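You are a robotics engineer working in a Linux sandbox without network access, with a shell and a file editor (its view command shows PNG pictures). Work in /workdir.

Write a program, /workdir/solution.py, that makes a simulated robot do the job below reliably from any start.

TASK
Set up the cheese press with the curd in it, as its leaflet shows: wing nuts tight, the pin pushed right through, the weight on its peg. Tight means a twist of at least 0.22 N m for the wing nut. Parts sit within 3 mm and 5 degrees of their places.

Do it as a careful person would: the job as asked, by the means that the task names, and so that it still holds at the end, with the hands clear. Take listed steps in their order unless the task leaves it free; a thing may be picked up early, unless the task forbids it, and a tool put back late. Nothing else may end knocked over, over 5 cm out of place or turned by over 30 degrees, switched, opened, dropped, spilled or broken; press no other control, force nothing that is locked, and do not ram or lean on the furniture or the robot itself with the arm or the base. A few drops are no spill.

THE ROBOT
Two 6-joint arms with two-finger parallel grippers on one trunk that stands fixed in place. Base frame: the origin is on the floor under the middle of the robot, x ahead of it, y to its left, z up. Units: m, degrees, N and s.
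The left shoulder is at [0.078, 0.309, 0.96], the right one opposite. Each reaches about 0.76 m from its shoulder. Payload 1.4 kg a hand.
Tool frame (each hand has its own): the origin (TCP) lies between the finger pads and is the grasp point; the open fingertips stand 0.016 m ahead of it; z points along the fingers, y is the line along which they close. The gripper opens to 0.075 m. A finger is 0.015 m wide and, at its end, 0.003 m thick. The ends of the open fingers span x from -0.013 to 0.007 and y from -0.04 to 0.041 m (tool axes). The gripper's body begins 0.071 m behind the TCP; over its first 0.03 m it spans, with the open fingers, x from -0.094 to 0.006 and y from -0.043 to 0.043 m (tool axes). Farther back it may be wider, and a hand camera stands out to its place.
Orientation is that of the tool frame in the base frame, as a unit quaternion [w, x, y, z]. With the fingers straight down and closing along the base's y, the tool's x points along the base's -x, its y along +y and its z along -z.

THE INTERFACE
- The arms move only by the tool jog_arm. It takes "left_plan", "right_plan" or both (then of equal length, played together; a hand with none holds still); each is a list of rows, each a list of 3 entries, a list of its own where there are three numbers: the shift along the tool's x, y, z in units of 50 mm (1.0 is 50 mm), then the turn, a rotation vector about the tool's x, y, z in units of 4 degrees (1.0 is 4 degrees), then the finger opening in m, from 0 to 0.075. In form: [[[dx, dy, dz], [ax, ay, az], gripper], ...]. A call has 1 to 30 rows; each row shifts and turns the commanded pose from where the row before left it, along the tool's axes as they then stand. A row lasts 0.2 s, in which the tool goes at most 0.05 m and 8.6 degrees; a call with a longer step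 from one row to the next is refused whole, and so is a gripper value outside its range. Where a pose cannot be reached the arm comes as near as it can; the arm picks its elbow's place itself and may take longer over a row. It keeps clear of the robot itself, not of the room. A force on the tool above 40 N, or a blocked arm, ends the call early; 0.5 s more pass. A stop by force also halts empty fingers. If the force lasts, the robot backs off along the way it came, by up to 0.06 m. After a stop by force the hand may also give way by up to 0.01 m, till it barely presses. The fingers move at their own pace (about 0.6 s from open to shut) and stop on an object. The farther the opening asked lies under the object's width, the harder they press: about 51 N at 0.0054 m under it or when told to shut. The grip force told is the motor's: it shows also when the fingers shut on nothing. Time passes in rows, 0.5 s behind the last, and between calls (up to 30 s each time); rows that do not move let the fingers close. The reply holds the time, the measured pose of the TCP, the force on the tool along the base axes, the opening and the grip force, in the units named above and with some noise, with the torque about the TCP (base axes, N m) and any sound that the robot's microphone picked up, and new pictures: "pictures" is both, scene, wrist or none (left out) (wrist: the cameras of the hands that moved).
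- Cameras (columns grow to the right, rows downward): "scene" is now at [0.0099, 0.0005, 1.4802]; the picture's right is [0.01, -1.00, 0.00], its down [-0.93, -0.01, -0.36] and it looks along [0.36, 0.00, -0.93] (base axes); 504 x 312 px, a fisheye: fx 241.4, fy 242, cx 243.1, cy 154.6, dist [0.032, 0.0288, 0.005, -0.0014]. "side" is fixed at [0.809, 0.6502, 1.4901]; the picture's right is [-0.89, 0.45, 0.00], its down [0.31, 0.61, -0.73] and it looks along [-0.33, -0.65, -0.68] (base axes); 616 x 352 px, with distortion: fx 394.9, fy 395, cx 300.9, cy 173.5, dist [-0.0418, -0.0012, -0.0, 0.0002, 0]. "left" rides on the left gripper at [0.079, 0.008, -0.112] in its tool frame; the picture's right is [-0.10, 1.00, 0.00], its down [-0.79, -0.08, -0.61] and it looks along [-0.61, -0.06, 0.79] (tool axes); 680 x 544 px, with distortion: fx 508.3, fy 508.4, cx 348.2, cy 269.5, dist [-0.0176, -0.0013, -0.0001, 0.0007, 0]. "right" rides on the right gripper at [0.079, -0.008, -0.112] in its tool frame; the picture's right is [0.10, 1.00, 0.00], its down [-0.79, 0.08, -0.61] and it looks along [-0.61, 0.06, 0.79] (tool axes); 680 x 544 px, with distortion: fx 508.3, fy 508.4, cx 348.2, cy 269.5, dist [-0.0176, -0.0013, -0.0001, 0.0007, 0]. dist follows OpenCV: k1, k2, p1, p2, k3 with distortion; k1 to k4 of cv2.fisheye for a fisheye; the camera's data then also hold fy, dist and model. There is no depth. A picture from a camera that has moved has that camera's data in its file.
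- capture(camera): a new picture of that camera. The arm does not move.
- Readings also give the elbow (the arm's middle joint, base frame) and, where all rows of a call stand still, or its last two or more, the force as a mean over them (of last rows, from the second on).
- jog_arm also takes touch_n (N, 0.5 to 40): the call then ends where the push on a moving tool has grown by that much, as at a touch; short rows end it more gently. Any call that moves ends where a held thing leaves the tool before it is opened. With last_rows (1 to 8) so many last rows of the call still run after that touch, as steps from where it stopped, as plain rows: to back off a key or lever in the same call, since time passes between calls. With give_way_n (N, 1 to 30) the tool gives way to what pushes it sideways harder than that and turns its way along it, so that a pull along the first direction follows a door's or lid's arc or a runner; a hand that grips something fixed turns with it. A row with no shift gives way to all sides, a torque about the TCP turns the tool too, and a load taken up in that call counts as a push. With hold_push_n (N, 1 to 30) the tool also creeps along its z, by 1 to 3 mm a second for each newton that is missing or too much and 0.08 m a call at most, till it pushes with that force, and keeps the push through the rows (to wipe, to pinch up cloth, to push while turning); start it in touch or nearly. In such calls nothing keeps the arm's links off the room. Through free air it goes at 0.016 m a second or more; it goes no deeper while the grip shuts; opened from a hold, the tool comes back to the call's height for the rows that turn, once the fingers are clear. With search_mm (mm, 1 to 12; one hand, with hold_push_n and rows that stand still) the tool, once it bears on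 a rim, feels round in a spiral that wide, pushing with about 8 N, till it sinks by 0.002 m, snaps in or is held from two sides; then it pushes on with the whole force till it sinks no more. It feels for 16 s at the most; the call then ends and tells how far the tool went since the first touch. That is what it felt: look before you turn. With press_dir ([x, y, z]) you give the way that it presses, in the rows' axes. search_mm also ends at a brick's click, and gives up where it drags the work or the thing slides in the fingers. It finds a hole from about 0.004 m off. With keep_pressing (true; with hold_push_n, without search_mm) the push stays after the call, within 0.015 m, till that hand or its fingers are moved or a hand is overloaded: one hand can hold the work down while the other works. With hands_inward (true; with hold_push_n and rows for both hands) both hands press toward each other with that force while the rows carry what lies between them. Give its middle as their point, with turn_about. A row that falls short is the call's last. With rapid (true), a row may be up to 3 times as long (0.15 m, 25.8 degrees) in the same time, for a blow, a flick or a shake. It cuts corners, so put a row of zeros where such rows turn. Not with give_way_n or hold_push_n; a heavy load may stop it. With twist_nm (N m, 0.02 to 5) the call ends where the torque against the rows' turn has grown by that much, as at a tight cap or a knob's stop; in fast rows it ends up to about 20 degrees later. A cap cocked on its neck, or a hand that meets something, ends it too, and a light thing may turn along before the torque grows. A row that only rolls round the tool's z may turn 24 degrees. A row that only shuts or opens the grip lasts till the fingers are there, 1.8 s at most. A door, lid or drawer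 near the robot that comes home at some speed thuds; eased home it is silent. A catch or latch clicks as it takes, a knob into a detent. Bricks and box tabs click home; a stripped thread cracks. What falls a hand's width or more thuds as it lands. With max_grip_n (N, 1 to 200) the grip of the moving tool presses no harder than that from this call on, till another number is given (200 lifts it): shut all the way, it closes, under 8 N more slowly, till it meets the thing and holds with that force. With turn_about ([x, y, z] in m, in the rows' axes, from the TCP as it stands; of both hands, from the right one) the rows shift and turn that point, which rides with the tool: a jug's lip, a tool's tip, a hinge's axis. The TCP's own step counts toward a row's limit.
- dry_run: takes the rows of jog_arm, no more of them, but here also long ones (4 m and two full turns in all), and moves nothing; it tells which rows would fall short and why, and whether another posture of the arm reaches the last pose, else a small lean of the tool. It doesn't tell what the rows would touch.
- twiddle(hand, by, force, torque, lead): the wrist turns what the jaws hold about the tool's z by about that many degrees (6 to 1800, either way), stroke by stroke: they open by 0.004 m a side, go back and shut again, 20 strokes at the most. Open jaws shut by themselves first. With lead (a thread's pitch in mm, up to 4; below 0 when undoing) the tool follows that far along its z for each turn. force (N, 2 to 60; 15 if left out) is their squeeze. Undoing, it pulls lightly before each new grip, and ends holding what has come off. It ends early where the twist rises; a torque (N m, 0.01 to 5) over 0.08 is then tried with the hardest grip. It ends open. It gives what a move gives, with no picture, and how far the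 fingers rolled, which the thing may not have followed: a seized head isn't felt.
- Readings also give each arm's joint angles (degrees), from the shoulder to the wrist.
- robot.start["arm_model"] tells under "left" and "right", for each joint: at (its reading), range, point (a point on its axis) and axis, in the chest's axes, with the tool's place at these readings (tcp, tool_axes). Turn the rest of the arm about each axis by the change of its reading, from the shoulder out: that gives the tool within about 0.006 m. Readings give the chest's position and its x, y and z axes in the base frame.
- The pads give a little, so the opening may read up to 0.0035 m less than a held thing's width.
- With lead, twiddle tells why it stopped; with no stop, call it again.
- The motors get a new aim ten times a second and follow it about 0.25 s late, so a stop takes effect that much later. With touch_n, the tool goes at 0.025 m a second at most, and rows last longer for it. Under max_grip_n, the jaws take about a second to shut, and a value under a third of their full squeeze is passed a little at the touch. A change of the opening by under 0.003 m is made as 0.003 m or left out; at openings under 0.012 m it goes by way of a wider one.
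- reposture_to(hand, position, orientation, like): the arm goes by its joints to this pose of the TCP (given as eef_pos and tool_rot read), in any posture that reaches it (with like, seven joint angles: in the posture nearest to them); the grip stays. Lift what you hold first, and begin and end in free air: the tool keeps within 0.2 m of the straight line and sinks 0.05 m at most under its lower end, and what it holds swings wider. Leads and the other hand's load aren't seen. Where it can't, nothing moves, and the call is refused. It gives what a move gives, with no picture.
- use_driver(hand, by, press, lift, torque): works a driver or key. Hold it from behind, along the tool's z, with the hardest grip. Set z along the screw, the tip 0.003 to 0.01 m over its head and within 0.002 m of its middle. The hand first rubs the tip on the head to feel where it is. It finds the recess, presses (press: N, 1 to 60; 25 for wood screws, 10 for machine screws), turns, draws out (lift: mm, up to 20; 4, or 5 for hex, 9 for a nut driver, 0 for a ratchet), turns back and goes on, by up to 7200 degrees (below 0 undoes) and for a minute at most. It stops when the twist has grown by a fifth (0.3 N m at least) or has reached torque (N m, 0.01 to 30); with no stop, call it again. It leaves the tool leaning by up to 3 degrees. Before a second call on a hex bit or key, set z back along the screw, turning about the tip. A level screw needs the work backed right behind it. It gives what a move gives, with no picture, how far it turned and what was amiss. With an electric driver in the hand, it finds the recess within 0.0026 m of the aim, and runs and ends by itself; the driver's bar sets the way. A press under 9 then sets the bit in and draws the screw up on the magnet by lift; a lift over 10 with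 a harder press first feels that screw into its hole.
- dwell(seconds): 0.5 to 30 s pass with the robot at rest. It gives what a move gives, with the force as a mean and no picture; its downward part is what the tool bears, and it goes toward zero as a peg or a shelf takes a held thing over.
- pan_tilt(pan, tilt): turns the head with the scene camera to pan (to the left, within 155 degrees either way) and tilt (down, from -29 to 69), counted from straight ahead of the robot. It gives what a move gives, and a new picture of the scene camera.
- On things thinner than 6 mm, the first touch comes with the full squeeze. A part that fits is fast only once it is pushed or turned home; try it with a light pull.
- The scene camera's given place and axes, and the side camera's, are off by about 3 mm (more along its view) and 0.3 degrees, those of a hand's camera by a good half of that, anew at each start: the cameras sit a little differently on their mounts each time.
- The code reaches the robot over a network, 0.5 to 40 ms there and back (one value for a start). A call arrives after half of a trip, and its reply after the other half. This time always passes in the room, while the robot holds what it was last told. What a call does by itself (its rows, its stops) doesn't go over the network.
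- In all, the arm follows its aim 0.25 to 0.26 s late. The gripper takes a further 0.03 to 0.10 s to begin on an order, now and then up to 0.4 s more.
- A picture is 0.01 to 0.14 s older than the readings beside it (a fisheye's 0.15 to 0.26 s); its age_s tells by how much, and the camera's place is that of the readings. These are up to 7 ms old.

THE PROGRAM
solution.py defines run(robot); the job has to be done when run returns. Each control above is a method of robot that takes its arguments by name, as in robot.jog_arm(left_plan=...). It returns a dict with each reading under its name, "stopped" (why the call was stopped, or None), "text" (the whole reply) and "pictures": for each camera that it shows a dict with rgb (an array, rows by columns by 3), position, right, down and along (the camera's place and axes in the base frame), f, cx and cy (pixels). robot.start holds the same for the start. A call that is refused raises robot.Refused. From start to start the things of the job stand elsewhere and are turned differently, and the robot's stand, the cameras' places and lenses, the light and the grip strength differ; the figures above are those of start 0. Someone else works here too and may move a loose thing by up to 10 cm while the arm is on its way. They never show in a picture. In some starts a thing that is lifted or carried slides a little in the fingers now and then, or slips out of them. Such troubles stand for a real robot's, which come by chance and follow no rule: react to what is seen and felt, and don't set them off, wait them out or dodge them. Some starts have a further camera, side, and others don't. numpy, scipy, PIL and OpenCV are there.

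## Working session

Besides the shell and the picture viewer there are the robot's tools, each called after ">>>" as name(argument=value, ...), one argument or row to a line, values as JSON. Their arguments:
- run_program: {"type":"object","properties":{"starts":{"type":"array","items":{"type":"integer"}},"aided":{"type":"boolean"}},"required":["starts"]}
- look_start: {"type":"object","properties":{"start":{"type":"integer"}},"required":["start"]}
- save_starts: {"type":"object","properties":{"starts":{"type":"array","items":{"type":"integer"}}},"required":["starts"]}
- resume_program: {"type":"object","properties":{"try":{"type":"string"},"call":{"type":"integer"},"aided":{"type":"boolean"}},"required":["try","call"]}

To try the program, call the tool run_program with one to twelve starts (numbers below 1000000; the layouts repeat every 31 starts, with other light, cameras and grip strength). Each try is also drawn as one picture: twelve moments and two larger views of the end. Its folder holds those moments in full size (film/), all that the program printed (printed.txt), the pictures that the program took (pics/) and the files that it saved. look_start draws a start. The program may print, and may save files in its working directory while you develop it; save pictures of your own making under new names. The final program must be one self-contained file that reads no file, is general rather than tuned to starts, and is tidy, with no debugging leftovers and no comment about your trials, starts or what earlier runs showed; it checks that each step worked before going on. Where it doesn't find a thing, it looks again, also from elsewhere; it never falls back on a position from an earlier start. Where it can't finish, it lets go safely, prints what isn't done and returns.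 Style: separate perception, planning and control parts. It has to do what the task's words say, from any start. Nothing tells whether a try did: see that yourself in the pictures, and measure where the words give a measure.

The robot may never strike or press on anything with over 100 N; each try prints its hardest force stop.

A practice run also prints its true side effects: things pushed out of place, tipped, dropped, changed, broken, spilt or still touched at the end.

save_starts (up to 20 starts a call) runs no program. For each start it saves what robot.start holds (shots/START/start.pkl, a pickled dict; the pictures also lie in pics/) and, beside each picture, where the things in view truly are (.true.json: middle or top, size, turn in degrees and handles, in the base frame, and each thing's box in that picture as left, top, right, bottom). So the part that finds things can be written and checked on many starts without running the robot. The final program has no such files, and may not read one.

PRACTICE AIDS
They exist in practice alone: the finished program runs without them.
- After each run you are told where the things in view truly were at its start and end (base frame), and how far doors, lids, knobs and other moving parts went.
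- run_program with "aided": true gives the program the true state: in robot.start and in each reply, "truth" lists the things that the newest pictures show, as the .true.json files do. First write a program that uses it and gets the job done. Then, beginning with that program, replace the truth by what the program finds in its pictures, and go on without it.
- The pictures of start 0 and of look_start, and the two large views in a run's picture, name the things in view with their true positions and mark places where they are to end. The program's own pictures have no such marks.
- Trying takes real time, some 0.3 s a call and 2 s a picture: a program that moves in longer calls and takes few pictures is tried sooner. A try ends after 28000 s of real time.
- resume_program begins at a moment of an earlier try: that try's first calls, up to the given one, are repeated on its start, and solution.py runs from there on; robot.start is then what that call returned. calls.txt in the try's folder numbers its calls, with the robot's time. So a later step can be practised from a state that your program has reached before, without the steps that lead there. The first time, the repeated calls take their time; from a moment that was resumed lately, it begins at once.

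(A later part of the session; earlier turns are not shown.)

```bash
cd /workdir && export OMP_NUM_THREADS=1 OPENBLAS_NUM_THREADS=1 && W=200 ./lg 055_start81 3040 3056 'xxx' | head; sed -n 1,110p src/20_frames.py; cat > tmp/u3.py <<'E'
import sys, re; sys.path.insert(0,'/workdir/dev')
from hlib import *
P=__builtins__.print
seat = seat_of('pin'); rows=[]
for d in sorted(glob.glob('runs/05[25]_start*/log.txt'))[int(sys.argv[1])::2]:
    L = open(d).read().split('\n')
    ms = [(int(m.group(1)), float(m.group(2))) for l in L if (m:=re.search(r' v(\d+) pin fit \S+ lift (\S+)/', l))]
    ms = [n for n,l in ms if l < 31][:6]
    for n in ms:
        out=[]
        for sp in (0.6, 2, 5):
            scene, views, free, seen, r = undump(os.path.dirname(d)+f'/v{n:03d}.pkl')
            pin = free[-1]; pin.error.spread = spread_of(0.7, [0.6, sp, 0.6]); post = views[-1].postures
            scene.follow(views, scene.all('base')+[pin], seen, (8,4)); scene.follow(views, free, seen, (3,3))
            pose = inverse(scene.all('bridge')[0].pose()) @ pin.pose(post)
            o = (carry(pose, seat.foci) - carry(seat.pose, seat.foci))[0]/MM
            out += [norm(o[[0,2]]), scene.fit(pin, views)]
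        rows.append(out)
        if max(out[::2])>2.5: P(d.split('/')[1], n, len(views), np.round(out,2).tolist())
rows=np.array(rows); P(len(rows), np.round(rows.mean(0),2).tolist(), np.round(np.percentile(rows,90,axis=0),2).tolist())
E
(python tmp/u3.py 0 > tmp/o0 & python tmp/u3.py 1 > tmp/o1; wait); cat tmp/o0 tmp/o1
```

```text
3042 v516 catch pin 0.44 moved [0.1 0.3 0.3]
3042 v517 pin fit 0.49/0.30 lift 27.8/37 aside [3.1 0. 6.] tilt 1.6 inhand [0.4 0. -0.6][0.2 -0.2 0.3] base [0.3 -0. -0.]
3055 stroke 18 miss [-3.7 4.3 -5.]
3055 v518 catch base 0.73 moved [-11.2 13.4 0.7]
3055 v519 catch pin 0.61 moved [-0.9 0.5 2.8]
3055 v520 pin fit 0.62/0.47 lift 28.7/37 aside [0.5 0. 0.1] tilt 9.4 inhand [0. -0. 0.1][-0. -0.2 -0.1] base [-0.3 -0.2 -0.3]
3055 NOTE jog_arm stopped in row 6 (left hand): the held thing left the tool

# ======================================================================================
# Perception
# ======================================================================================

def spread_of(shift_mm, turn_deg):
    return np.r_[np.broadcast_to(shift_mm, 3) * MM, np.broadcast_to(turn_deg, 3) * DEG]


class Error:
    """Six small unknown corrections, and how far they are expected to lie from a centre."""

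    def __init__(self, spread):
        self.spread, self.value, self.centre = np.array(spread, float), np.zeros(6), np.zeros(6)


class Errors:
    """Several errors as one vector."""

    def __init__(self, errors):
        self.slots = {error: slice(6 * count, 6 * count + 6) for count, error in enumerate(dict.fromkeys(errors))}

    def values(self):
        return np.concatenate([error.value for error in self.slots])

    def centres(self):
        return np.concatenate([error.centre for error in self.slots])

    def spreads(self):
        return np.concatenate([error.spread for error in self.slots])

    def set(self, values):
        for error, slot in self.slots.items():
            error.value = values[slot]


class Frame:
    """A pose in a parent's axes, known up to an error about a pivot.

    The parent is None (the room), another Frame, a Posture, or the name of the hand that holds it.
    """

    def __init__(self, guess, spread, parent=None, pivot=(0, 0, 0)):
        self.assume(guess, spread, parent, pivot)

    def assume(self, guess, spread, parent=None, pivot=(0, 0, 0)):
        self.guess, self.error, self.parent, self.pivot = guess, Error(spread), parent, np.array(pivot, float)

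    def recentre(self):
        """Takes the present pose as the guess for further fits."""
        self.assume(self.local(), self.error.spread, self.parent, self.pivot)

    def local(self):
        return self.stepped(self.error.value)

    def stepped(self, steps):
        return shift(steps[..., :3]) @ turn(steps[..., 3:], carry(self.guess, self.pivot)) @ self.guess

    def carrier(self, postures):
        return postures[self.parent] if self.parent in HANDS else self.parent

    def pose(self, postures=None):
        parent = self.carrier(postures)
        return parent.pose(postures) @ self.local() if parent else self.local()

    def levers(self, postures):
        """For each error on the way to the room, the twist that it gives this frame."""
        parent = self.carrier(postures)
        axes = parent.pose(postures)[:3, :3] if parent else np.eye(3)
        pivot = carry(self.pose(postures), self.pivot)
        own = np.block([[axes, np.cross(pivot, axes.T).T], [np.zeros((3, 3)), axes]])
        return [(self.error, own)] + (parent.levers(postures) if parent else [])


class Thing(Frame):
    def __init__(self, kind, guess, spread, parent=None):
        self.kind, self.shape = kind, SHAPES[kind]
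        super().__init__(guess, spread, parent, self.shape.middle)

    def assume(self, guess, spread, parent=None, pivot=None):
        self.shape = self.shape if parent in HANDS else SHAPES[self.kind]
        super().assume(guess, spread, parent, self.shape.middle if pivot is None else pivot)

    def middle(self, postures=None):
        return carry(self.pose(postures), self.shape.middle)

    def topples(self):
        return self.kind in ("pillar", "plunger") and not self.parent and abs(self.guess[2, 2]) > 0.9

    def play(self):
        """How far from its place a seated part may be seen."""
        return 0.0025 + 1.5 * self.error.spread[:3].max()


class Limb:
    """How an arm's true joint angles, its stand and its camera's mount differ from what is read.

    The readings are about right for the fingertips at a usual working place, so a joint's offset
    turns the hand there without shifting it.
    """

    PLAY = np.array([0.15, 0.05, 0, 0.03, 0.1, 0.1]) * DEG
    SAG = np.array([0, 0.13, 0, 0.16, 0.16, 0]) * DEG
    SLACK = np.array([0, 0, 0, 0.12, 0.2, 0]) * DEG

    def __init__(self, start, hand):
        self.hand, self.side = hand, 1 if hand == "left" else -1
        self.reckoned, self.chain = Chain(start, hand), Chain(start, hand, self.stand)
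        usual = np.array([0.4, 0.3 * self.side, 0.9])
        screws = self.reckoned.screws(self.reckoned.solve(pose_of(tool_axes(0, 0), usual)))
052_start66 522 2 [2.54, 0.58, 1.24, 0.57, 0.86, 0.57]
052_start69 385 2 [0.4, 0.28, 1.91, 0.28, 7.38, 0.23]
052_start69 387 2 [2.04, 0.26, 0.28, 0.26, 6.01, 0.23]
052_start90 467 2 [3.45, 0.59, 3.08, 0.58, 2.94, 0.57]
055_start104 425 2 [2.37, 0.4, 2.67, 0.41, 2.93, 0.42]
055_start104 429 2 [3.38, 0.39, 3.48, 0.38, 3.49, 0.36]
055_start104 431 2 [3.36, 0.34, 2.82, 0.38, 2.68, 0.39]
055_start104 433 2 [3.19, 0.37, 3.08, 0.38, 3.09, 0.37]
055_start109 399 2 [0.21, 0.26, 0.5, 0.26, 2.79, 0.27]
055_start81 515 2 [6.79, 0.44, 1.66, 0.58, 1.47, 0.59]
055_start81 517 2 [6.56, 0.44, 1.72, 0.61, 1.65, 0.62]
51 [1.22, 0.47, 1.02, 0.48, 1.28, 0.48] [3.19, 0.62, 2.27, 0.62, 2.93, 0.63]
052_start65 433 2 [0.67, 0.3, 1.39, 0.32, 3.33, 0.3]
052_start65 442 2 [0.6, 0.29, 3.22, 0.29, 6.08, 0.24]
052_start65 445 2 [1.58, 0.31, 1.68, 0.32, 3.13, 0.33]
052_start65 451 2 [0.85, 0.31, 0.74, 0.3, 3.3, 0.29]
052_start70 426 2 [4.34, 0.33, 3.65, 0.35, 2.57, 0.37]
052_start70 428 2 [4.18, 0.32, 2.0, 0.38, 2.68, 0.4]
052_start70 430 2 [4.26, 0.32, 1.9, 0.38, 2.42, 0.39]
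052_start70 432 2 [4.21, 0.32, 1.72, 0.38, 2.13, 0.38]
052_start83 379 2 [0.42, 0.58, 2.16, 0.56, 3.11, 0.57]
052_start83 387 2 [1.22, 0.4, 2.65, 0.38, 2.41, 0.4]
055_start105 410 2 [1.39, 0.32, 2.37, 0.33, 6.86, 0.3]
055_start105 422 2 [1.64, 0.31, 0.47, 0.29, 3.44, 0.28]
055_start105 426 2 [0.21, 0.29, 1.41, 0.28, 3.55, 0.28]
055_start82 403 2 [1.02, 0.28, 3.48, 0.26, 6.01, 0.26]
42 [1.16, 0.4, 1.23, 0.4, 1.83, 0.4] [2.01, 0.62, 2.35, 0.62, 3.43, 0.62]
```

```bash
cd /workdir && grep -n 'CK' runs/055_start89/log.txt | tail -2; W=175 ./lg 055_start89 560 1301 'stroke|settle|catch' | sed -E 's/ base \[.*//' | awk '/lift/{c++; if (c>24 && c%6) next} {print}' | head -70
```

```text
96:382 == CK 4dish call 197 cpu 94
148:603 == CK 5mould call 319 cpu 138
561 grip right gap 67.0 force 12.3
574 v52 mould fit 0.57/0.62 lift 19.5/4 aside [-2.4 1.2 0.] tilt 0.3 inhand [-0.2 0.5 1.][-0.2 -0.3 0.1]
578 v53 mould fit 0.57/0.61 lift 19.4/4 aside [-2.2 1.3 0.] tilt 0.2 inhand [-0.3 0.4 1.3][-0.2 -0.1 0.2]
578 cross v53 mould fit 0.57/0.61 angle 63 from [-2.2 1.3 19.4] to [-2.3 1.2 19.4] tool [0.2 -0.6 0.5]
582 v54 mould fit 0.51/0.63 lift 13.7/4 aside [-0.5 -3.7 0.] tilt 0.9 inhand [-0.1 0.5 0.9][-0.2 0. 0.1]
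585 v55 mould fit 0.55/0.64 lift 11.2/4 aside [1.2 -0.2 0.] tilt 0.9 inhand [-0.1 0.4 0.7][-0.3 -0. 0.4]
588 v56 mould fit 0.57/0.64 lift 10.8/4 aside [0.4 -0.4 0.] tilt 0.7 inhand [-0. 0.3 0.7][-0.3 -0.1 0.4]
591 v57 mould fit 0.53/0.52 lift 0.3/4 aside [0.2 -0.6 0.] tilt 0.4 inhand [0.3 0.4 0.4][-0.1 0.3 -0.]
601 confirm mould True fit 0.63 local [0.7 -0. 3.8]
603 == CK 5mould call 319 cpu 138
615 inspect curd True at [453.2 358.9 765.1] yaw 3.8 tilt 15.2
615 plan curd left pinch 1 cost 9.1 tilt 31
624 reach True miss [0. -1.3 -0.8]
628 grip left gap 47.7 force 3.3
640 v64 curd fit 0.55/0.41 lift 67.0/49 aside [4.6 -2. 0.] tilt 0.5 inhand [-0.3 -0.1 0.5][0.4 0. 1.]
645 v65 curd fit 0.50/0.58 lift 67.9/49 aside [2.6 0.5 0.] tilt 3.1 inhand [-1.2 0. 0.4][0.2 3.7 0.3]
645 cross v65 curd fit 0.50/0.58 angle 48 from [2.6 0.5 67.9] to [2.3 -0.9 68.2] tool [-0.3 0.4 -0.2]
650 v66 curd fit 0.54/0.57 lift 67.4/49 aside [-2. 1.3 0.] tilt 2.1 inhand [-0.2 -0.1 0.6][-0.1 0. 0.1]
655 v67 curd fit 0.58/0.55 lift 63.5/49 aside [0.2 0.4 0.] tilt 0.6 inhand [-0.1 -0.1 0.3][-0.1 0. 0.1]
659 v68 curd fit 0.52/0.54 lift 48.6/49 aside [-1. -8.2 0.] tilt 0.3 inhand [-0.8 0. -0.7][-0.9 2.1 -0.7]
666 v70 curd fit 0.43/0.50 lift 67.1/49 aside [4.5 -0.3 0.] tilt 2.2 inhand [-1.4 0.1 0.5][-0.2 2.6 -0.3]
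672 v71 curd fit 0.44/0.53 lift 62.7/49 aside [1.4 1.8 0.] tilt 1.2 inhand [-1.4 -0.1 0.3][-0.7 2.6 -0.4]
678 v72 curd fit 0.44/0.56 lift 63.3/49 aside [0.8 1.2 0.] tilt 1.9 inhand [-1.4 0.1 0.3][0.3 2.6 0.3]
683 v74 curd fit 0.40/0.50 lift 48.7/49 aside [-2.4 -8. 0.] tilt 1.8 inhand [-0. -0.1 0.1][-0.1 -0.2 -0.]
693 v76 curd fit 0.38/0.48 lift 53.6/49 aside [-1.1 -9.2 0.] tilt 0.4 inhand [0.6 0.3 -1.5][0.2 -1.5 -0.7]
693 cross v76 curd fit 0.38/0.48 angle 58 from [-1.1 -9.2 53.6] to [-1.9 -7.7 54.4] tool [-0.9 -0.4 -0.1]
700 v78 curd fit 0.43/0.49 lift 67.7/49 aside [2.1 -0. 0.] tilt 2.5 inhand [-0.1 2.3 -0.6][-1.8 -1.6 -1.8]
705 v79 curd fit 0.45/0.55 lift 65.2/49 aside [1. 1.4 0.] tilt 1.5 inhand [-0.3 2.4 0.6][-1.1 -0.1 -1.3]
711 v81 curd fit 0.40/0.55 lift 47.6/49 aside [-2.2 -7.9 0.] tilt 3.2 inhand [0.4 1.7 -1.][-1.2 -0.4 0.5]
718 v82 curd fit 0.41/0.57 lift 62.6/49 aside [1.3 4.1 0.] tilt 4.2 inhand [0.1 0.2 -0.][-0.6 0.4 -0.9]
724 v83 curd fit 0.40/0.57 lift 63.1/49 aside [0.7 1.4 0.] tilt 1.1 inhand [-0.2 0.1 0.4][0.2 -0.1 -0.2]
730 v84 curd fit 0.48/0.46 lift 48.7/49 aside [-1.8 -6. 0.] tilt 0.5 inhand [-0.5 0.3 -0.2][-0.2 3.3 -0.8]
737 v85 curd fit 0.44/0.56 lift 66.0/49 aside [1.1 2.7 0.] tilt 2.6 inhand [-0.7 0.1 0.5][-2. 4.3 -1.7]
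742 v86 curd fit 0.46/0.58 lift 63.3/49 aside [0.9 1. 0.] tilt 1.3 inhand [-0.7 0.1 0.5][-0.4 4. -1.2]
753 cross v89 curd fit 0.48/0.44 angle 42 from [-0.3 -7.1 55.4] to [-0.2 -7.1 55.4] tool [-1.1 0.3 -0.5]
780 v97 curd fit 0.45/0.38 lift 62.0/49 aside [3.3 3.3 0.] tilt 1.3 inhand [0.2 0.9 -2.1][-1.8 7.1 -2.9]
822 v109 curd fit 0.37/0.47 lift 46.6/49 aside [-0.7 -6.1 0.] tilt 1.0 inhand [-0.4 0.2 0.1][1.7 1.4 1.2]
854 !! While fitting the curd: the curd does not go into its place <insert>.
870 inspect base True at [396. -144.5 817.5] yaw 140.9 tilt 0.0
879 v119 curd fit 0.48 moved [-0.8 -0.9 -2.3]
899 inspect curd True at [396. 294.5 776.6] yaw 16.3 tilt 90.0
899 plan curd left pinch 3 cost 21.3 tilt 47 -> stage
916 reach False miss [2.8 -1.9 -27.9]
927 inspect curd True at [395.7 294.7 776.7] yaw 17.2 tilt 90.0
927 plan curd left pinch 3 cost 24.7 tilt 47 -> stage
948 reach False miss [-0.8 4.6 -28.]
956 inspect curd True at [395.4 294.7 776.7] yaw 16.1 tilt 90.0
956 plan curd left pinch 3 cost 24.0 tilt 47 -> stage
984 reach True miss [-1.6 -1.8 1.9]
988 grip left gap 47.4 force 4.5
1000 !! While fitting the curd: the curd is not in the hand as it should be <fetch>pick>.
1009 inspect base True at [396.1 -144.2 817.5] yaw 140.9 tilt 0.0
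1021 inspect curd True at [393.9 292.4 776.6] yaw 18.3 tilt 90.0
1021 plan curd left pinch 3 cost 22.4 tilt 47 -> stage
1041 reach True miss [-1.6 -0.3 -1.1]
1044 grip left gap 47.0 force 3.3
1054 anchor left moved [3.7 -1.7 6.5] lag [0.2 0.9 -1.5] [0.2 0.7 0.3]
1056 v134 curd fit 0.61 moved [-1.1 -0.4 0.5]
1083 inspect curd True at [519.1 -81. 758.6] yaw -101.4 tilt 0.9
1083 plan curd right pinch 0 cost 4.8 tilt 31
1092 reach True miss [-0.2 0.5 -1.8]
1096 grip right gap 46.6 force 5.3
1113 v141 curd fit 0.55/0.56 lift 63.4/49 aside [-1.3 -2.1 0.] tilt 0.9 inhand [0.3 0.4 0.4][0.4 -1.1 -0.1]
1113 cross v141 curd fit 0.55/0.56 angle 46 from [-1.3 -2.1 63.4] to [-1.5 -2.3 63.3] tool [0.7 -0.7 -0.6]
1141 v148 curd fit 0.38/0.55 lift 48.2/49 aside [10.4 -7.4 0.] tilt 1.5 inhand [-2.6 -0.2 -4.6][-0.6 8.2 -2.5]
1150 cross v149 curd fit 0.41/0.55 angle 46 from [9.2 -7. 57.3] to [9.2 -7.1 57.4] tool [0.7 -0.2 0.2]
1175 v155 curd fit 0.43/0.44 lift 60.8/49 aside [-1.6 1.2 0.] tilt 0.6 inhand [2.8 0.2 3.4][-0.5 0.2 0.5]
1206 cross v163 curd fit 0.48/0.45 angle 44 from [8.4 -5.4 57.4] to [9.7 -6.1 57.6] tool [0.1 -2.5 0.1]
1212 v164 curd fit 0.51/0.50 lift 67.0/49 aside [-1.3 1.7 0.] tilt 0.3 inhand [0.1 0.6 0.3][3.8 1. 1.5]
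1245 v171 curd fit 0.41/0.47 lift 67.1/49 aside [-2.1 1. 0.] tilt 1.6 inhand [-1.5 -0. 0.9][0.8 6.9 0.7]
```

```bash
cd /workdir && export OMP_NUM_THREADS=1 OPENBLAS_NUM_THREADS=1 && grep -n '"curd"\|"mould"' src/10_parts.py; grep -n 'def squashed_curd' -A10 src/10_parts.py; W=175 ./lg 055_start89 1096 1180 'settle|catch' | sed -E 's/ base \[.*//' | head -24; python dev/hv.py 055_start89 67:75 68:75 143:75 148:75
```

```text
34:    "mould": Shape([Tube(67, 0, 52, "grey", bore=59.8), Tube(60, 0, 3, "grey")], step=5),
35:    "curd": Shape([Tube(54, 0, 40, "grey", soft=3)]),
55:COUNTS = {"base": 1, "dish": 1, "mould": 1, "curd": 1, "lever": 1, "bridge": 1, "follower": 1, "pillar": 2,
58:ROUND = ("dish", "mould", "curd", "follower", "pillar", "plunger", "weight")
59:EITHER_END = ("curd", "pillar", "weight")
62:RESTS = {"dish": [-Z, Z], "mould": [-Z, X, Z], "curd": [-Z, X], "follower": [-Z, Z, X + Z], "pillar": [-Z, X],
67:def squashed_curd(width):
68-    """The curd's shape between fingers that close along its y."""
69-    rim = Tube(54, 0, 40).spokes(27, 6) * [27.5, np.clip(width / 2 / MM, 20, 27), 0]
70-    return Shape([Hull(np.vstack([rim + Z * 2, rim + Z * 40]), "grey", 3)])
71-
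72-
73-def symmetries(kind):
74-    """The turns that leave a part looking the same."""
75-    count = 24 if kind in ROUND else {"pin": 6, "holder": 4, "nut": 2, "board": 2}.get(kind, 1)
76-    turns = turn(Z * np.linspace(0, 2 * np.pi, count, endpoint=False)[:, None])
77-    return np.vstack([turns, turns @ turn(X * np.pi, SHAPES[kind].middle)]) if kind in EITHER_END else turns
1096 grip right gap 46.6 force 5.3
1107 v140 curd fit 0.56/0.57 lift 63.2/49 aside [-1.4 -2.1 0.] tilt 0.5 inhand [0.5 0.1 -0.][-0.9 -0.8 -2.]
1113 v141 curd fit 0.55/0.56 lift 63.4/49 aside [-1.3 -2.1 0.] tilt 0.9 inhand [0.3 0.4 0.4][0.4 -1.1 -0.1]
1113 cross v141 curd fit 0.55/0.56 angle 46 from [-1.3 -2.1 63.4] to [-1.5 -2.3 63.3] tool [0.7 -0.7 -0.6]
1118 stroke 38 miss [-1. -2.3 -2.6]
1118 v142 curd fit 0.51/0.56 lift 64.6/49 aside [-2.2 -0.5 0.] tilt 1.4 inhand [-0.1 0. -0.][-0. 0.1 -0.1]
1121 stroke 34 miss [0.1 0. -0.5]
1121 v143 curd fit 0.48/0.53 lift 62.8/49 aside [0.2 -0.5 0.] tilt 0.9 inhand [-0.1 -0. 0.3][0.2 -0.1 0.8]
1126 stroke 0 miss [14.5 4.4 16.1]
1126 v145 curd fit 0.46/0.37 lift 47.4/49 aside [9.6 -6.5 0.] tilt 1.8 inhand [-1.7 -0.3 -1.][-0.2 5.2 1.7]
1133 stroke 38 miss [0.1 1.9 -0.7]
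1133 v146 curd fit 0.50/0.51 lift 68.4/49 aside [0. 1.5 0.] tilt 2.2 inhand [-2. -0.1 -2.5][-0.6 5.4 -1.2]
1138 stroke 34 miss [-0.3 0.5 0.5]
1138 v147 curd fit 0.51/0.52 lift 63.7/49 aside [-0.4 1.1 0.] tilt 0.8 inhand [-1.9 -0.2 -2.4][-0.8 5.5 -1.5]
1141 stroke 0 miss [16. 5.1 16.5]
1141 v148 curd fit 0.38/0.55 lift 48.2/49 aside [10.4 -7.4 0.] tilt 1.5 inhand [-2.6 -0.2 -4.6][-0.6 8.2 -2.5]
1150 v149 curd fit 0.41/0.55 lift 57.3/49 aside [9.2 -7. 0.] tilt 0.9 inhand [-3.7 -0. -4.2][-0.4 9.7 -2.3]
1150 cross v149 curd fit 0.41/0.55 angle 46 from [9.2 -7. 57.3] to [9.2 -7.1 57.4] tool [0.7 -0.2 0.2]
1155 stroke 38 miss [-0.5 0.2 0.]
1155 v150 curd fit 0.44/0.53 lift 67.6/49 aside [-1.3 1.4 0.] tilt 0.3 inhand [-3.5 -0. -4.3][-0.2 9.4 -2.1]
1159 stroke 34 miss [-0.3 0.6 0.1]
1159 v151 curd fit 0.40/0.60 lift 64.5/49 aside [-1.2 1.8 0.] tilt 0.7 inhand [-3.6 -0.3 -4.5][-0.2 9.6 -0.9]
1163 stroke 0 miss [15.7 3.7 16.9]
1163 v152 curd fit 0.54/0.48 lift 48.2/49 aside [9.5 -7.8 0.] tilt 0.6 inhand [-5.8 0.1 -5.3][0.2 13.8 -1.5]
```

View /workdir/tmp/a.png

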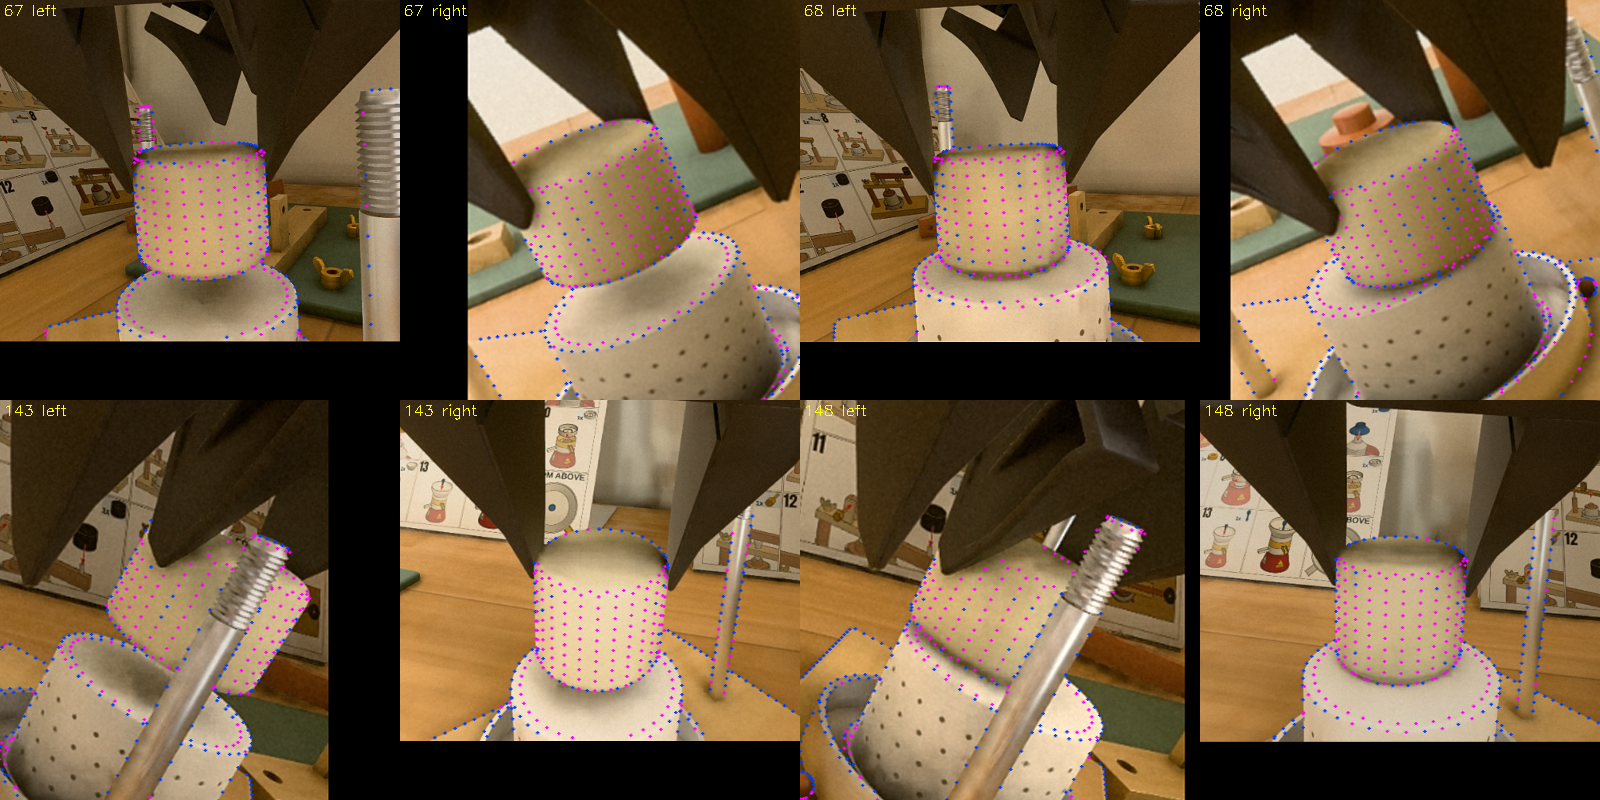

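```bash
cd /workdir && export OMP_NUM_THREADS=1 OPENBLAS_NUM_THREADS=1 && W=175 ./lg 055_start89 382 575 'settle|stroke' | head -40; cat src/24_search.py | sed -n 1,215p
```

```text
382 == CK 4dish call 197 cpu 94
396 inspect mould True at [600.8 68.3 776.] yaw 0.0 tilt 0.0
396 plan mould right pinch 0 cost 3.2 tilt 45
405 v36 catch mould 0.62 moved [1.7 0.8 -1.1]
408 v37 catch mould 0.56 moved [-1.4 -0.7 0.9]
411 v38 catch mould 0.60 moved [1.3 0.8 -0.8]
414 v39 catch mould 0.50 moved [-2. -1.5 0.9]
419 v40 catch mould 0.61 moved [1.5 -0.1 -0.6]
422 v41 catch mould 0.42 moved [-3. -1.7 0.8]
427 v42 catch mould 0.63 moved [2.1 0.8 -0.3]
430 v43 catch mould 0.44 moved [-2. -1.2 0.2]
436 v44 catch mould 0.64 moved [0.2 -8.9 -1.9]
440 v45 catch mould 0.12 moved [0.5 -1.6 -1.5]
440 reach False miss [-0.1 5.9 -29.5]
458 inspect mould False at [599.8 55. 772.7] yaw 0.1 tilt 16.5
473 inspect mould False at [599.8 55. 772.7] yaw 0.1 tilt 16.5
529 review curd [454 359 766] 0.79, lever [618 -502 767] 0.75, bridge [479 -398 780] 0.88, follower [423 210 763] 0.81, pillar [294 276 786] 0.83, pillar [503 162 796] 0.86, w
547 anchor right moved [-0.6 -0.1 -0.3] lag [-0.3 -0.5 1.4] [-0.3 -0.5 1.4]
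547 inspect mould True at [591.9 -49.9 773.5] yaw -47.0 tilt 90.8
547 plan mould right pinch 0 cost 4.1 tilt 42
552 v46 catch mould 0.83 moved [-0.9 0.2 1.7]
554 v47 catch mould 0.81 moved [0.5 0.3 -0.3]
557 v48 catch mould 0.82 moved [0.1 -0.2 0.]
559 v49 catch mould 0.79 moved [0.6 0.3 -0.9]
559 reach True miss [1.6 0.2 -2.5]
561 grip right gap 67.0 force 12.3
563 v50 catch mould 0.70 moved [0.2 -0.3 -1.7]
569 v51 catch mould 0.64 moved [0.2 0.4 -0.1]
574 v52 mould fit 0.57/0.62 lift 19.5/4 aside [-2.4 1.2 0.] tilt 0.3 inhand [-0.2 0.5 1.][-0.2 -0.3 0.1] base [3.1 -1. 0.2]


def climb(score, spread, rng, rounds=7, count=80):
    """The best step near nought, by drawing steps from a cloud that follows the better ones."""
    mean, cloud = np.zeros(len(spread)), np.diag(np.square(spread))
    for _ in range(rounds):
        steps = mean + rng.normal(size=(count, len(mean))) @ np.linalg.cholesky(cloud).T
        steps[0] = mean
        best = steps[np.argsort(-score(steps, mean))[:count // 8]]
        cloud, mean = 0.35 * cloud + 0.65 * (best - mean).T @ (best - mean) / len(best), best.mean(axis=0)
    return mean


def at_most(rows, count):
    """Every so many of the rows, and for how many each stands."""
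    picked = np.linspace(0, len(rows) - 1, min(count, len(rows))).astype(int)
    return rows[picked], len(rows) / max(len(picked), 1)


def likeness(stuff):
    """How much each label speaks for a stuff."""
    akin = {"pale": {"brass": 0.2, "wood": -0.5}, "brass": {"pale": 0, "dark": 0, "red": -0.3},
            "red": {"dark": -0.2}, "grey": {"dark": -0.2}, "green": {"dark": 0}}.get(stuff, {})
    return np.float32([1 if other == stuff else akin.get(other, -0.8) for other in TINTS] + [0, 0])


class Sheet:
    """What is not yet explained in a view: its pixels' stuffs and the run of its edges."""

    def __init__(self, view, wood, floor=None):
        self.view, self.labels = view, view.labels(wood)
        if floor is not None:
            inside = np.zeros(self.labels.shape, np.uint8)
            inside.ravel()[view.lens.index(carry(inverse(view.pose()), floor))] = 1
            inside[[0, -1]] = inside[:, [0, -1]] = 0
            self.labels[cv2.morphologyEx(inside, cv2.MORPH_CLOSE, np.ones((25, 25), np.uint8)) == 0] = UNKNOWN
        slopes = view.slopes.astype(np.float32)
        runs = slopes[..., 1:] / (slopes[..., :1] + 0.03 ** 2) * (self.labels != UNKNOWN)[..., None]
        self.runs = (127 * cv2.GaussianBlur(runs, (0, 0), 1.3)).astype(np.int8)

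    def explain(self, thing):
        """Blots a thing out; what may lie on a flat one is kept."""
        covered = self.view.covered([(thing.shape, thing.pose(self.view.postures))], 2)
        if thing.kind in FLAT:
            shares = np.bincount(self.labels[covered], minlength=UNKNOWN + 1)
            covered &= ((shares > 0.12 * shares[:UNKNOWN].sum()) | (likeness(thing.shape.stuff) >= 0))[self.labels]
        self.runs[covered], self.labels[covered] = 0, UNKNOWN

    def colour_score(self, shape, poses, count=100):
        """Pixels for and against the shape's stuff under it, for poses in the camera's axes; and their sum."""
        eye = inverse(poses[0])[:3, 3]
        shown = np.sum((eye - shape.tinted[:, 0]) * shape.tinted[:, 1], axis=1) > 0
        if shape.shiny:
            shown &= spin(self.view.pose() @ poses[0], shape.tinted[:, 1])[:, 2] > 0.2
        skin, share = at_most(shape.tinted[shown], count)
        points = carry(poses, skin[:, 0])
        areas = np.maximum(-np.sum(points * spin(poses, skin[:, 1]), axis=-1), 0) / np.maximum(points[..., 2], 0.05) ** 3
        areas *= share * (1.5 * shape.step * self.view.lens.focal[0]) ** 2
        labels = self.labels.ravel()[self.view.lens.index(points)]
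        return np.sum(areas * likeness(shape.stuff)[labels], axis=1), np.sum(areas[0] * (labels[0] != UNKNOWN))

    def scores(self, shape, poses, count=120):
        """The same with its edges as well; its stuff just outside of its rim speaks against it."""
        line, lens = Outline(shape, np.eye(4), inverse(poses[0])[:3, 3]), self.view.lens
        rows, share = at_most(np.c_[line.points, line.tangents, line.out, line.trust], count)
        along = np.subtract(*lens.project(carry(poses[0], np.array([rows[:, :3] + rows[:, 3:6] * shape.step,
                                                                    rows[:, :3]])))) @ [1, 1j]
        weights = 6 * share * rows[:, 9] * np.abs(along)
        across = -np.exp(2j * np.angle(along))
        index = lens.index(carry(poses, rows[:, :3]))
        runs, known = self.runs.reshape(-1, 2)[index], self.labels.ravel()[index] != UNKNOWN
        fits = ((runs[..., 0] * across.real + runs[..., 1] * across.imag) / 127 - 0.1) * known
        colour, area = self.colour_score(shape, poses)
        outside = (rows[:, :3] + 0.005 * rows[:, 6:9])[norm(rows[:, 6:9]) > 0]
        eye = np.broadcast_to(inverse(poses[0])[:3, 3], outside.shape)
        outside = outside[~shape.crossed(eye, 2 * (outside - eye), 0.003)]
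        spilt = self.labels.ravel()[lens.index(carry(poses, outside))] == STUFFS.index(shape.stuff)
        colour = colour - 0.7 * area * spilt.sum(axis=1) / (len(outside) + 1)
        for point, stuff in shape.marks:
            spots = self.labels.ravel()[lens.index(carry(poses, point + grid(*[both(1.5 * MM)] * 2, [0])))]
            colour += area / len(shape.marks) * np.mean((spots == STUFFS.index(stuff)) - 0.3 * (spots < UNKNOWN), 1)
        return colour + fits @ weights, area + 0.5 * weights @ known[0]


FREE, LEVEL = spread_of(4, 8), spread_of([5, 5, 0.05], [0.02, 0.02, 5])
LOCATED = spread_of([3, 3, 1.2], [1.5, 1.5, 4])


class Search:
    """Finds things on the table by their colours and edges in a set of views."""

    CELL = 0.006
    LEVELS = np.array([0.005, 0.014, 0.023, 0.031, 0.041, 0.054, 0.075])

    def __init__(self, scene, sheets, cells):
        self.scene, self.sheets = scene, sheets
        self.low, self.cells = cells.min(axis=0) - 0.16, cells
        self.size = tuple(np.round((cells.max(axis=0) + 0.16 - self.low) / self.CELL).astype(int) + 1)
        self.ground = scene.ground(cells)
        voxels = np.dstack([np.repeat(cells[:, None], len(self.LEVELS), 1), self.ground[:, None] + self.LEVELS])
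        self.pixels = [s.view.lens.index(carry(inverse(s.view.pose()), voxels)) for s in sheets]

    def slots(self, places):
        return tuple(np.moveaxis(np.round((places - self.low) / self.CELL).astype(int), -1, 0))

    def evidence(self, stuff):
        """For each cell and level, how well the views agree that this stuff is there."""
        labels = np.array([sheet.labels.ravel()[pixels] for sheet, pixels in zip(self.sheets, self.pixels)])
        volume = np.zeros(self.size + (len(self.LEVELS),), np.float32)
        volume[self.slots(self.cells)] = likeness(stuff)[labels].sum(axis=0) / (np.sum(labels != UNKNOWN, axis=0) + 1)
        return volume

    def guesses(self, kind):
        """Resting poses that fill the evidence and leave little of it round them; some for each rest."""
        shape, poses = SHAPES[kind], []
        volume = self.evidence(shape.stuff)
        strength = cv2.blur(volume.max(axis=2), (2, 2))[self.slots(self.cells)]
        seeds = np.argsort(-strength)[:2500]
        seeds = seeds[strength[seeds] >= min(0.3 * strength.max(), strength.max())]
        for number, down in enumerate(RESTS[kind]):
            rest, found = resting(kind, down), []
            patterns = [(np.maximum(volume, -0.2), *self.pattern(shape, rest))]
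            if kind == "base":
                studs = np.c_[STUDS * MM, np.full(4, 0.031)]
                patterns.append((cv2.dilate(self.evidence("red"), np.ones((2, 2))), studs, np.full(4, 0.25)))
            upright = kind in ROUND and not down[0]
            for yaw in [0] if upright else spaced(0, 2 * np.pi, min(0.5, 0.008 / shape.reach + 0.02)):
                scores = sum(self.gather(filled, seeds, spin(turn(Z * yaw), probes)) @ weights
                             for filled, probes, weights in patterns)
                found += [(scores[i], seeds[i], yaw) for i in np.argsort(-scores)[:60 if upright else 8]]
            kept = []
            for _, cell, yaw in sorted(found, reverse=True)[:400]:
                pose = shift([*self.cells[cell], self.ground[cell]]) @ turn(Z * yaw) @ rest
                near = [other for other in kept if norm(carry(other, shape.middle) - carry(pose, shape.middle)) < 0.025]
                if len(kept) < (3 if number else 6) and len(near) < 2 and all(unlike(kind, pose, o) for o in near):
                    kept.append(pose)
            poses += kept
        return poses

    def pattern(self, shape, rest):
        """Places inside a resting shape and round it, and how much the evidence at each counts."""
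        span = spaced(*both(shape.reach + 0.008), max(0.004, shape.reach / 12))
        probes = grid(span, span, self.LEVELS)
        local = carry(inverse(rest), probes)
        gaps = np.min([s.distance(local) for s in shape.solids if s.stuff == shape.stuff], axis=0)
        if shape.shiny:
            gaps[shape.distance(carry(inverse(rest), probes + 0.014 * Z)) < 0] = 1
        inner, outer = (at_most(probes[pick], 60)[0]
                        for pick in (gaps < MM, (shape.distance(local) > 0.005) & (gaps < 0.012)))
        return np.vstack([inner, outer]), np.repeat([1 / len(inner), -0.6 / len(outer)], [len(inner), len(outer)])

    def gather(self, volume, seeds, probes):
        offsets = np.round(probes[:, :2] / self.CELL).astype(int)
        rows, columns = (at[:, None] + by for at, by in zip(self.slots(self.cells[seeds]), offsets.T))
        levels = np.searchsorted(self.LEVELS, probes[:, 2] - MM)
        return volume[rows.clip(0, self.size[0] - 1), columns.clip(0, self.size[1] - 1), levels]

    def best_sheets(self, shape, pose, count):
        areas = [s.colour_score(shape, (inverse(s.view.pose()) @ pose)[None], 30)[1] for s in self.sheets]
        return [self.sheets[i] for i in np.argsort(areas)[::-1][:count] if areas[i] > 0]

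    def score(self, shape, poses, sheets):
        """How well each pose fits, and what a perfect fit of the first would give."""
        scores, full = np.zeros(len(poses)), 1
        for sheet in sheets:
            part, most = sheet.scores(shape, inverse(sheet.view.pose()) @ poses)
            scores, full = scores + part, full + most
        return scores, full

    def polish(self, kind, pose, rounds):
        shape = SHAPES[kind]
        sheets, middle = self.best_sheets(shape, pose, 5), carry(pose, shape.middle)
        swing, flat = min(16, 0.65 / shape.reach), 0.001 if kind in FLAT else 1
        stretch = pose[:3, :3] * (1 + 9 * np.ptp(shape.bounds, axis=0)) @ pose[:3, :3].T

        def moved(steps):
            turns = steps[..., 3:] - (kind in ROUND) * (steps[..., 3:] @ pose[:3, 2])[..., None] * pose[:3, 2]
            return shift(steps[..., :3] @ stretch) @ turn(turns, middle) @ pose

        spread = spread_of([3, 3, 3 * flat], [swing * flat, swing * flat, swing])
        return moved(climb(lambda steps, _: self.score(shape, moved(steps), sheets)[0], spread, self.scene.rng, rounds))

    def likelihood(self, kind, pose):
        """Parts mostly stand upright, and none floats."""
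        corners = carry(pose, SHAPES[kind].corners)
        gap = np.min(corners[:, 2] - self.scene.ground(corners[:, :2]))
        upright = -spin(pose @ symmetries(kind), RESTS[kind][0])[:, 2].min()
        posture = np.interp(upright, [-0.8, -0.4, 0.4, 0.8], [0.7, 0.88, 0.88, 1])
        return posture * np.interp(abs(gap), [0.004, 0.015], [1, 0.6])

    def laid_flat(self, kind, pose):
        """The same place, but in the nearest rest on what is under it."""
        shape = SHAPES[kind]
        downs = np.vstack([spin(pose @ symmetries(kind), unit(down)) for down in RESTS[kind]])
        middle = carry(pose, shape.middle)
        level = turn(align(downs[np.argmin(downs[:, 2])], -Z), middle) @ pose
        corners = carry(level, shape.corners)
        return shift(Z * (self.scene.ground(middle[None, :2])[0] - corners[:, 2].min())) @ level

    def rough_fit(self, kind, pose):
        (score,), full = self.score(SHAPES[kind], pose[None], self.sheets)
        return score / (full + 500) * self.likelihood(kind, pose)

    def fitted(self, kind, pose, spread):
        """A thing fitted to the edges near a pose, and how well it fits, from nought to about one."""
        thing = Thing(kind, pose, spread)
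        views = [sheet.view for sheet in self.best_sheets(thing.shape, pose, 6)]
        adjust(views, [thing], [thing.error], reaches=(6, 3))
        edges = support(matches_of(views, [thing], self.scene.things, 3)) * self.likelihood(kind, thing.pose())
        return thing, 0.7 * edges + 0.3 * self.rough_fit(kind, thing.pose())

    def best_of(self, kind, poses):
        found = [(None, 0)]
        for pose in poses:
            if kind not in FLAT:
```

```bash
cd /workdir && export OMP_NUM_THREADS=1 OPENBLAS_NUM_THREADS=1 && sed -n 215,240p src/24_search.py; W=175 ./lg 055_start89 400 441 'xx' | grep stroke; python dev/hv.py 055_start89 36:75 39:75 43:75 44:75 45:w 46:75 49:75 51:75
```

```text
            if kind not in FLAT:
                found.append(self.fitted(kind, pose, FREE))
            thing, fit = self.fitted(kind, pose if kind in FLAT else self.laid_flat(kind, pose), LEVEL)
            found.append((thing, fit + 0.02))
        return max(found, key=lambda entry: entry[1])

    def find(self, kind):
        """The best fitting thing of a kind, and how well it fits."""
        guesses = sorted(self.guesses(kind), key=lambda pose: -self.rough_fit(kind, pose))[:10]
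        poses = sorted((self.polish(kind, pose, 3) for pose in guesses), key=lambda pose: -self.rough_fit(kind, pose))
        best = self.best_of(kind, [self.polish(kind, pose, 5) for pose in poses[:4]])
        if best[0]:
            axes = {"nut": [X, -X], "base": [Z], "bridge": [Z], "lever": [X, Y, Z]}.get(kind, [X])
            axes = [] if kind in EITHER_END + ("board", "holder") else axes
            middle = SHAPES[kind].solids[0].corners.mean(axis=0)
            others = [best[0].pose() @ turn(axis * (90 if kind == "nut" else 180) * DEG, middle) for axis in axes]
            best = max(best, self.best_of(kind, others), key=lambda entry: entry[1])
        return best


def unlike(kind, first, second):
    """Whether two poses of a part are more than a small step apart."""
    shape = SHAPES[kind]
    axes = [2] if kind in ROUND or kind == "pin" else [0, 2]
    cosines = np.sum(first[:3, axes] * second[:3, axes], axis=0)
    if kind in EITHER_END + ("board", "holder", "nut"):
408 stroke 28 miss [3.6 -1.6 3.2]
411 stroke 28 miss [-1.6 -0.1 -0.1]
414 stroke 0 miss [1.5 0.1 2.1]
419 stroke 28 miss [0. -0.1 -0.9]
422 stroke 0 miss [0.9 0.5 2.8]
427 stroke 28 miss [-0.8 -0.8 -1.1]
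430 stroke 0 miss [2.1 0.9 3.1]
436 stroke 28 miss [1. 0.2 1.7]
440 stroke 28 miss [-3.5 -2.9 -3.3]
```

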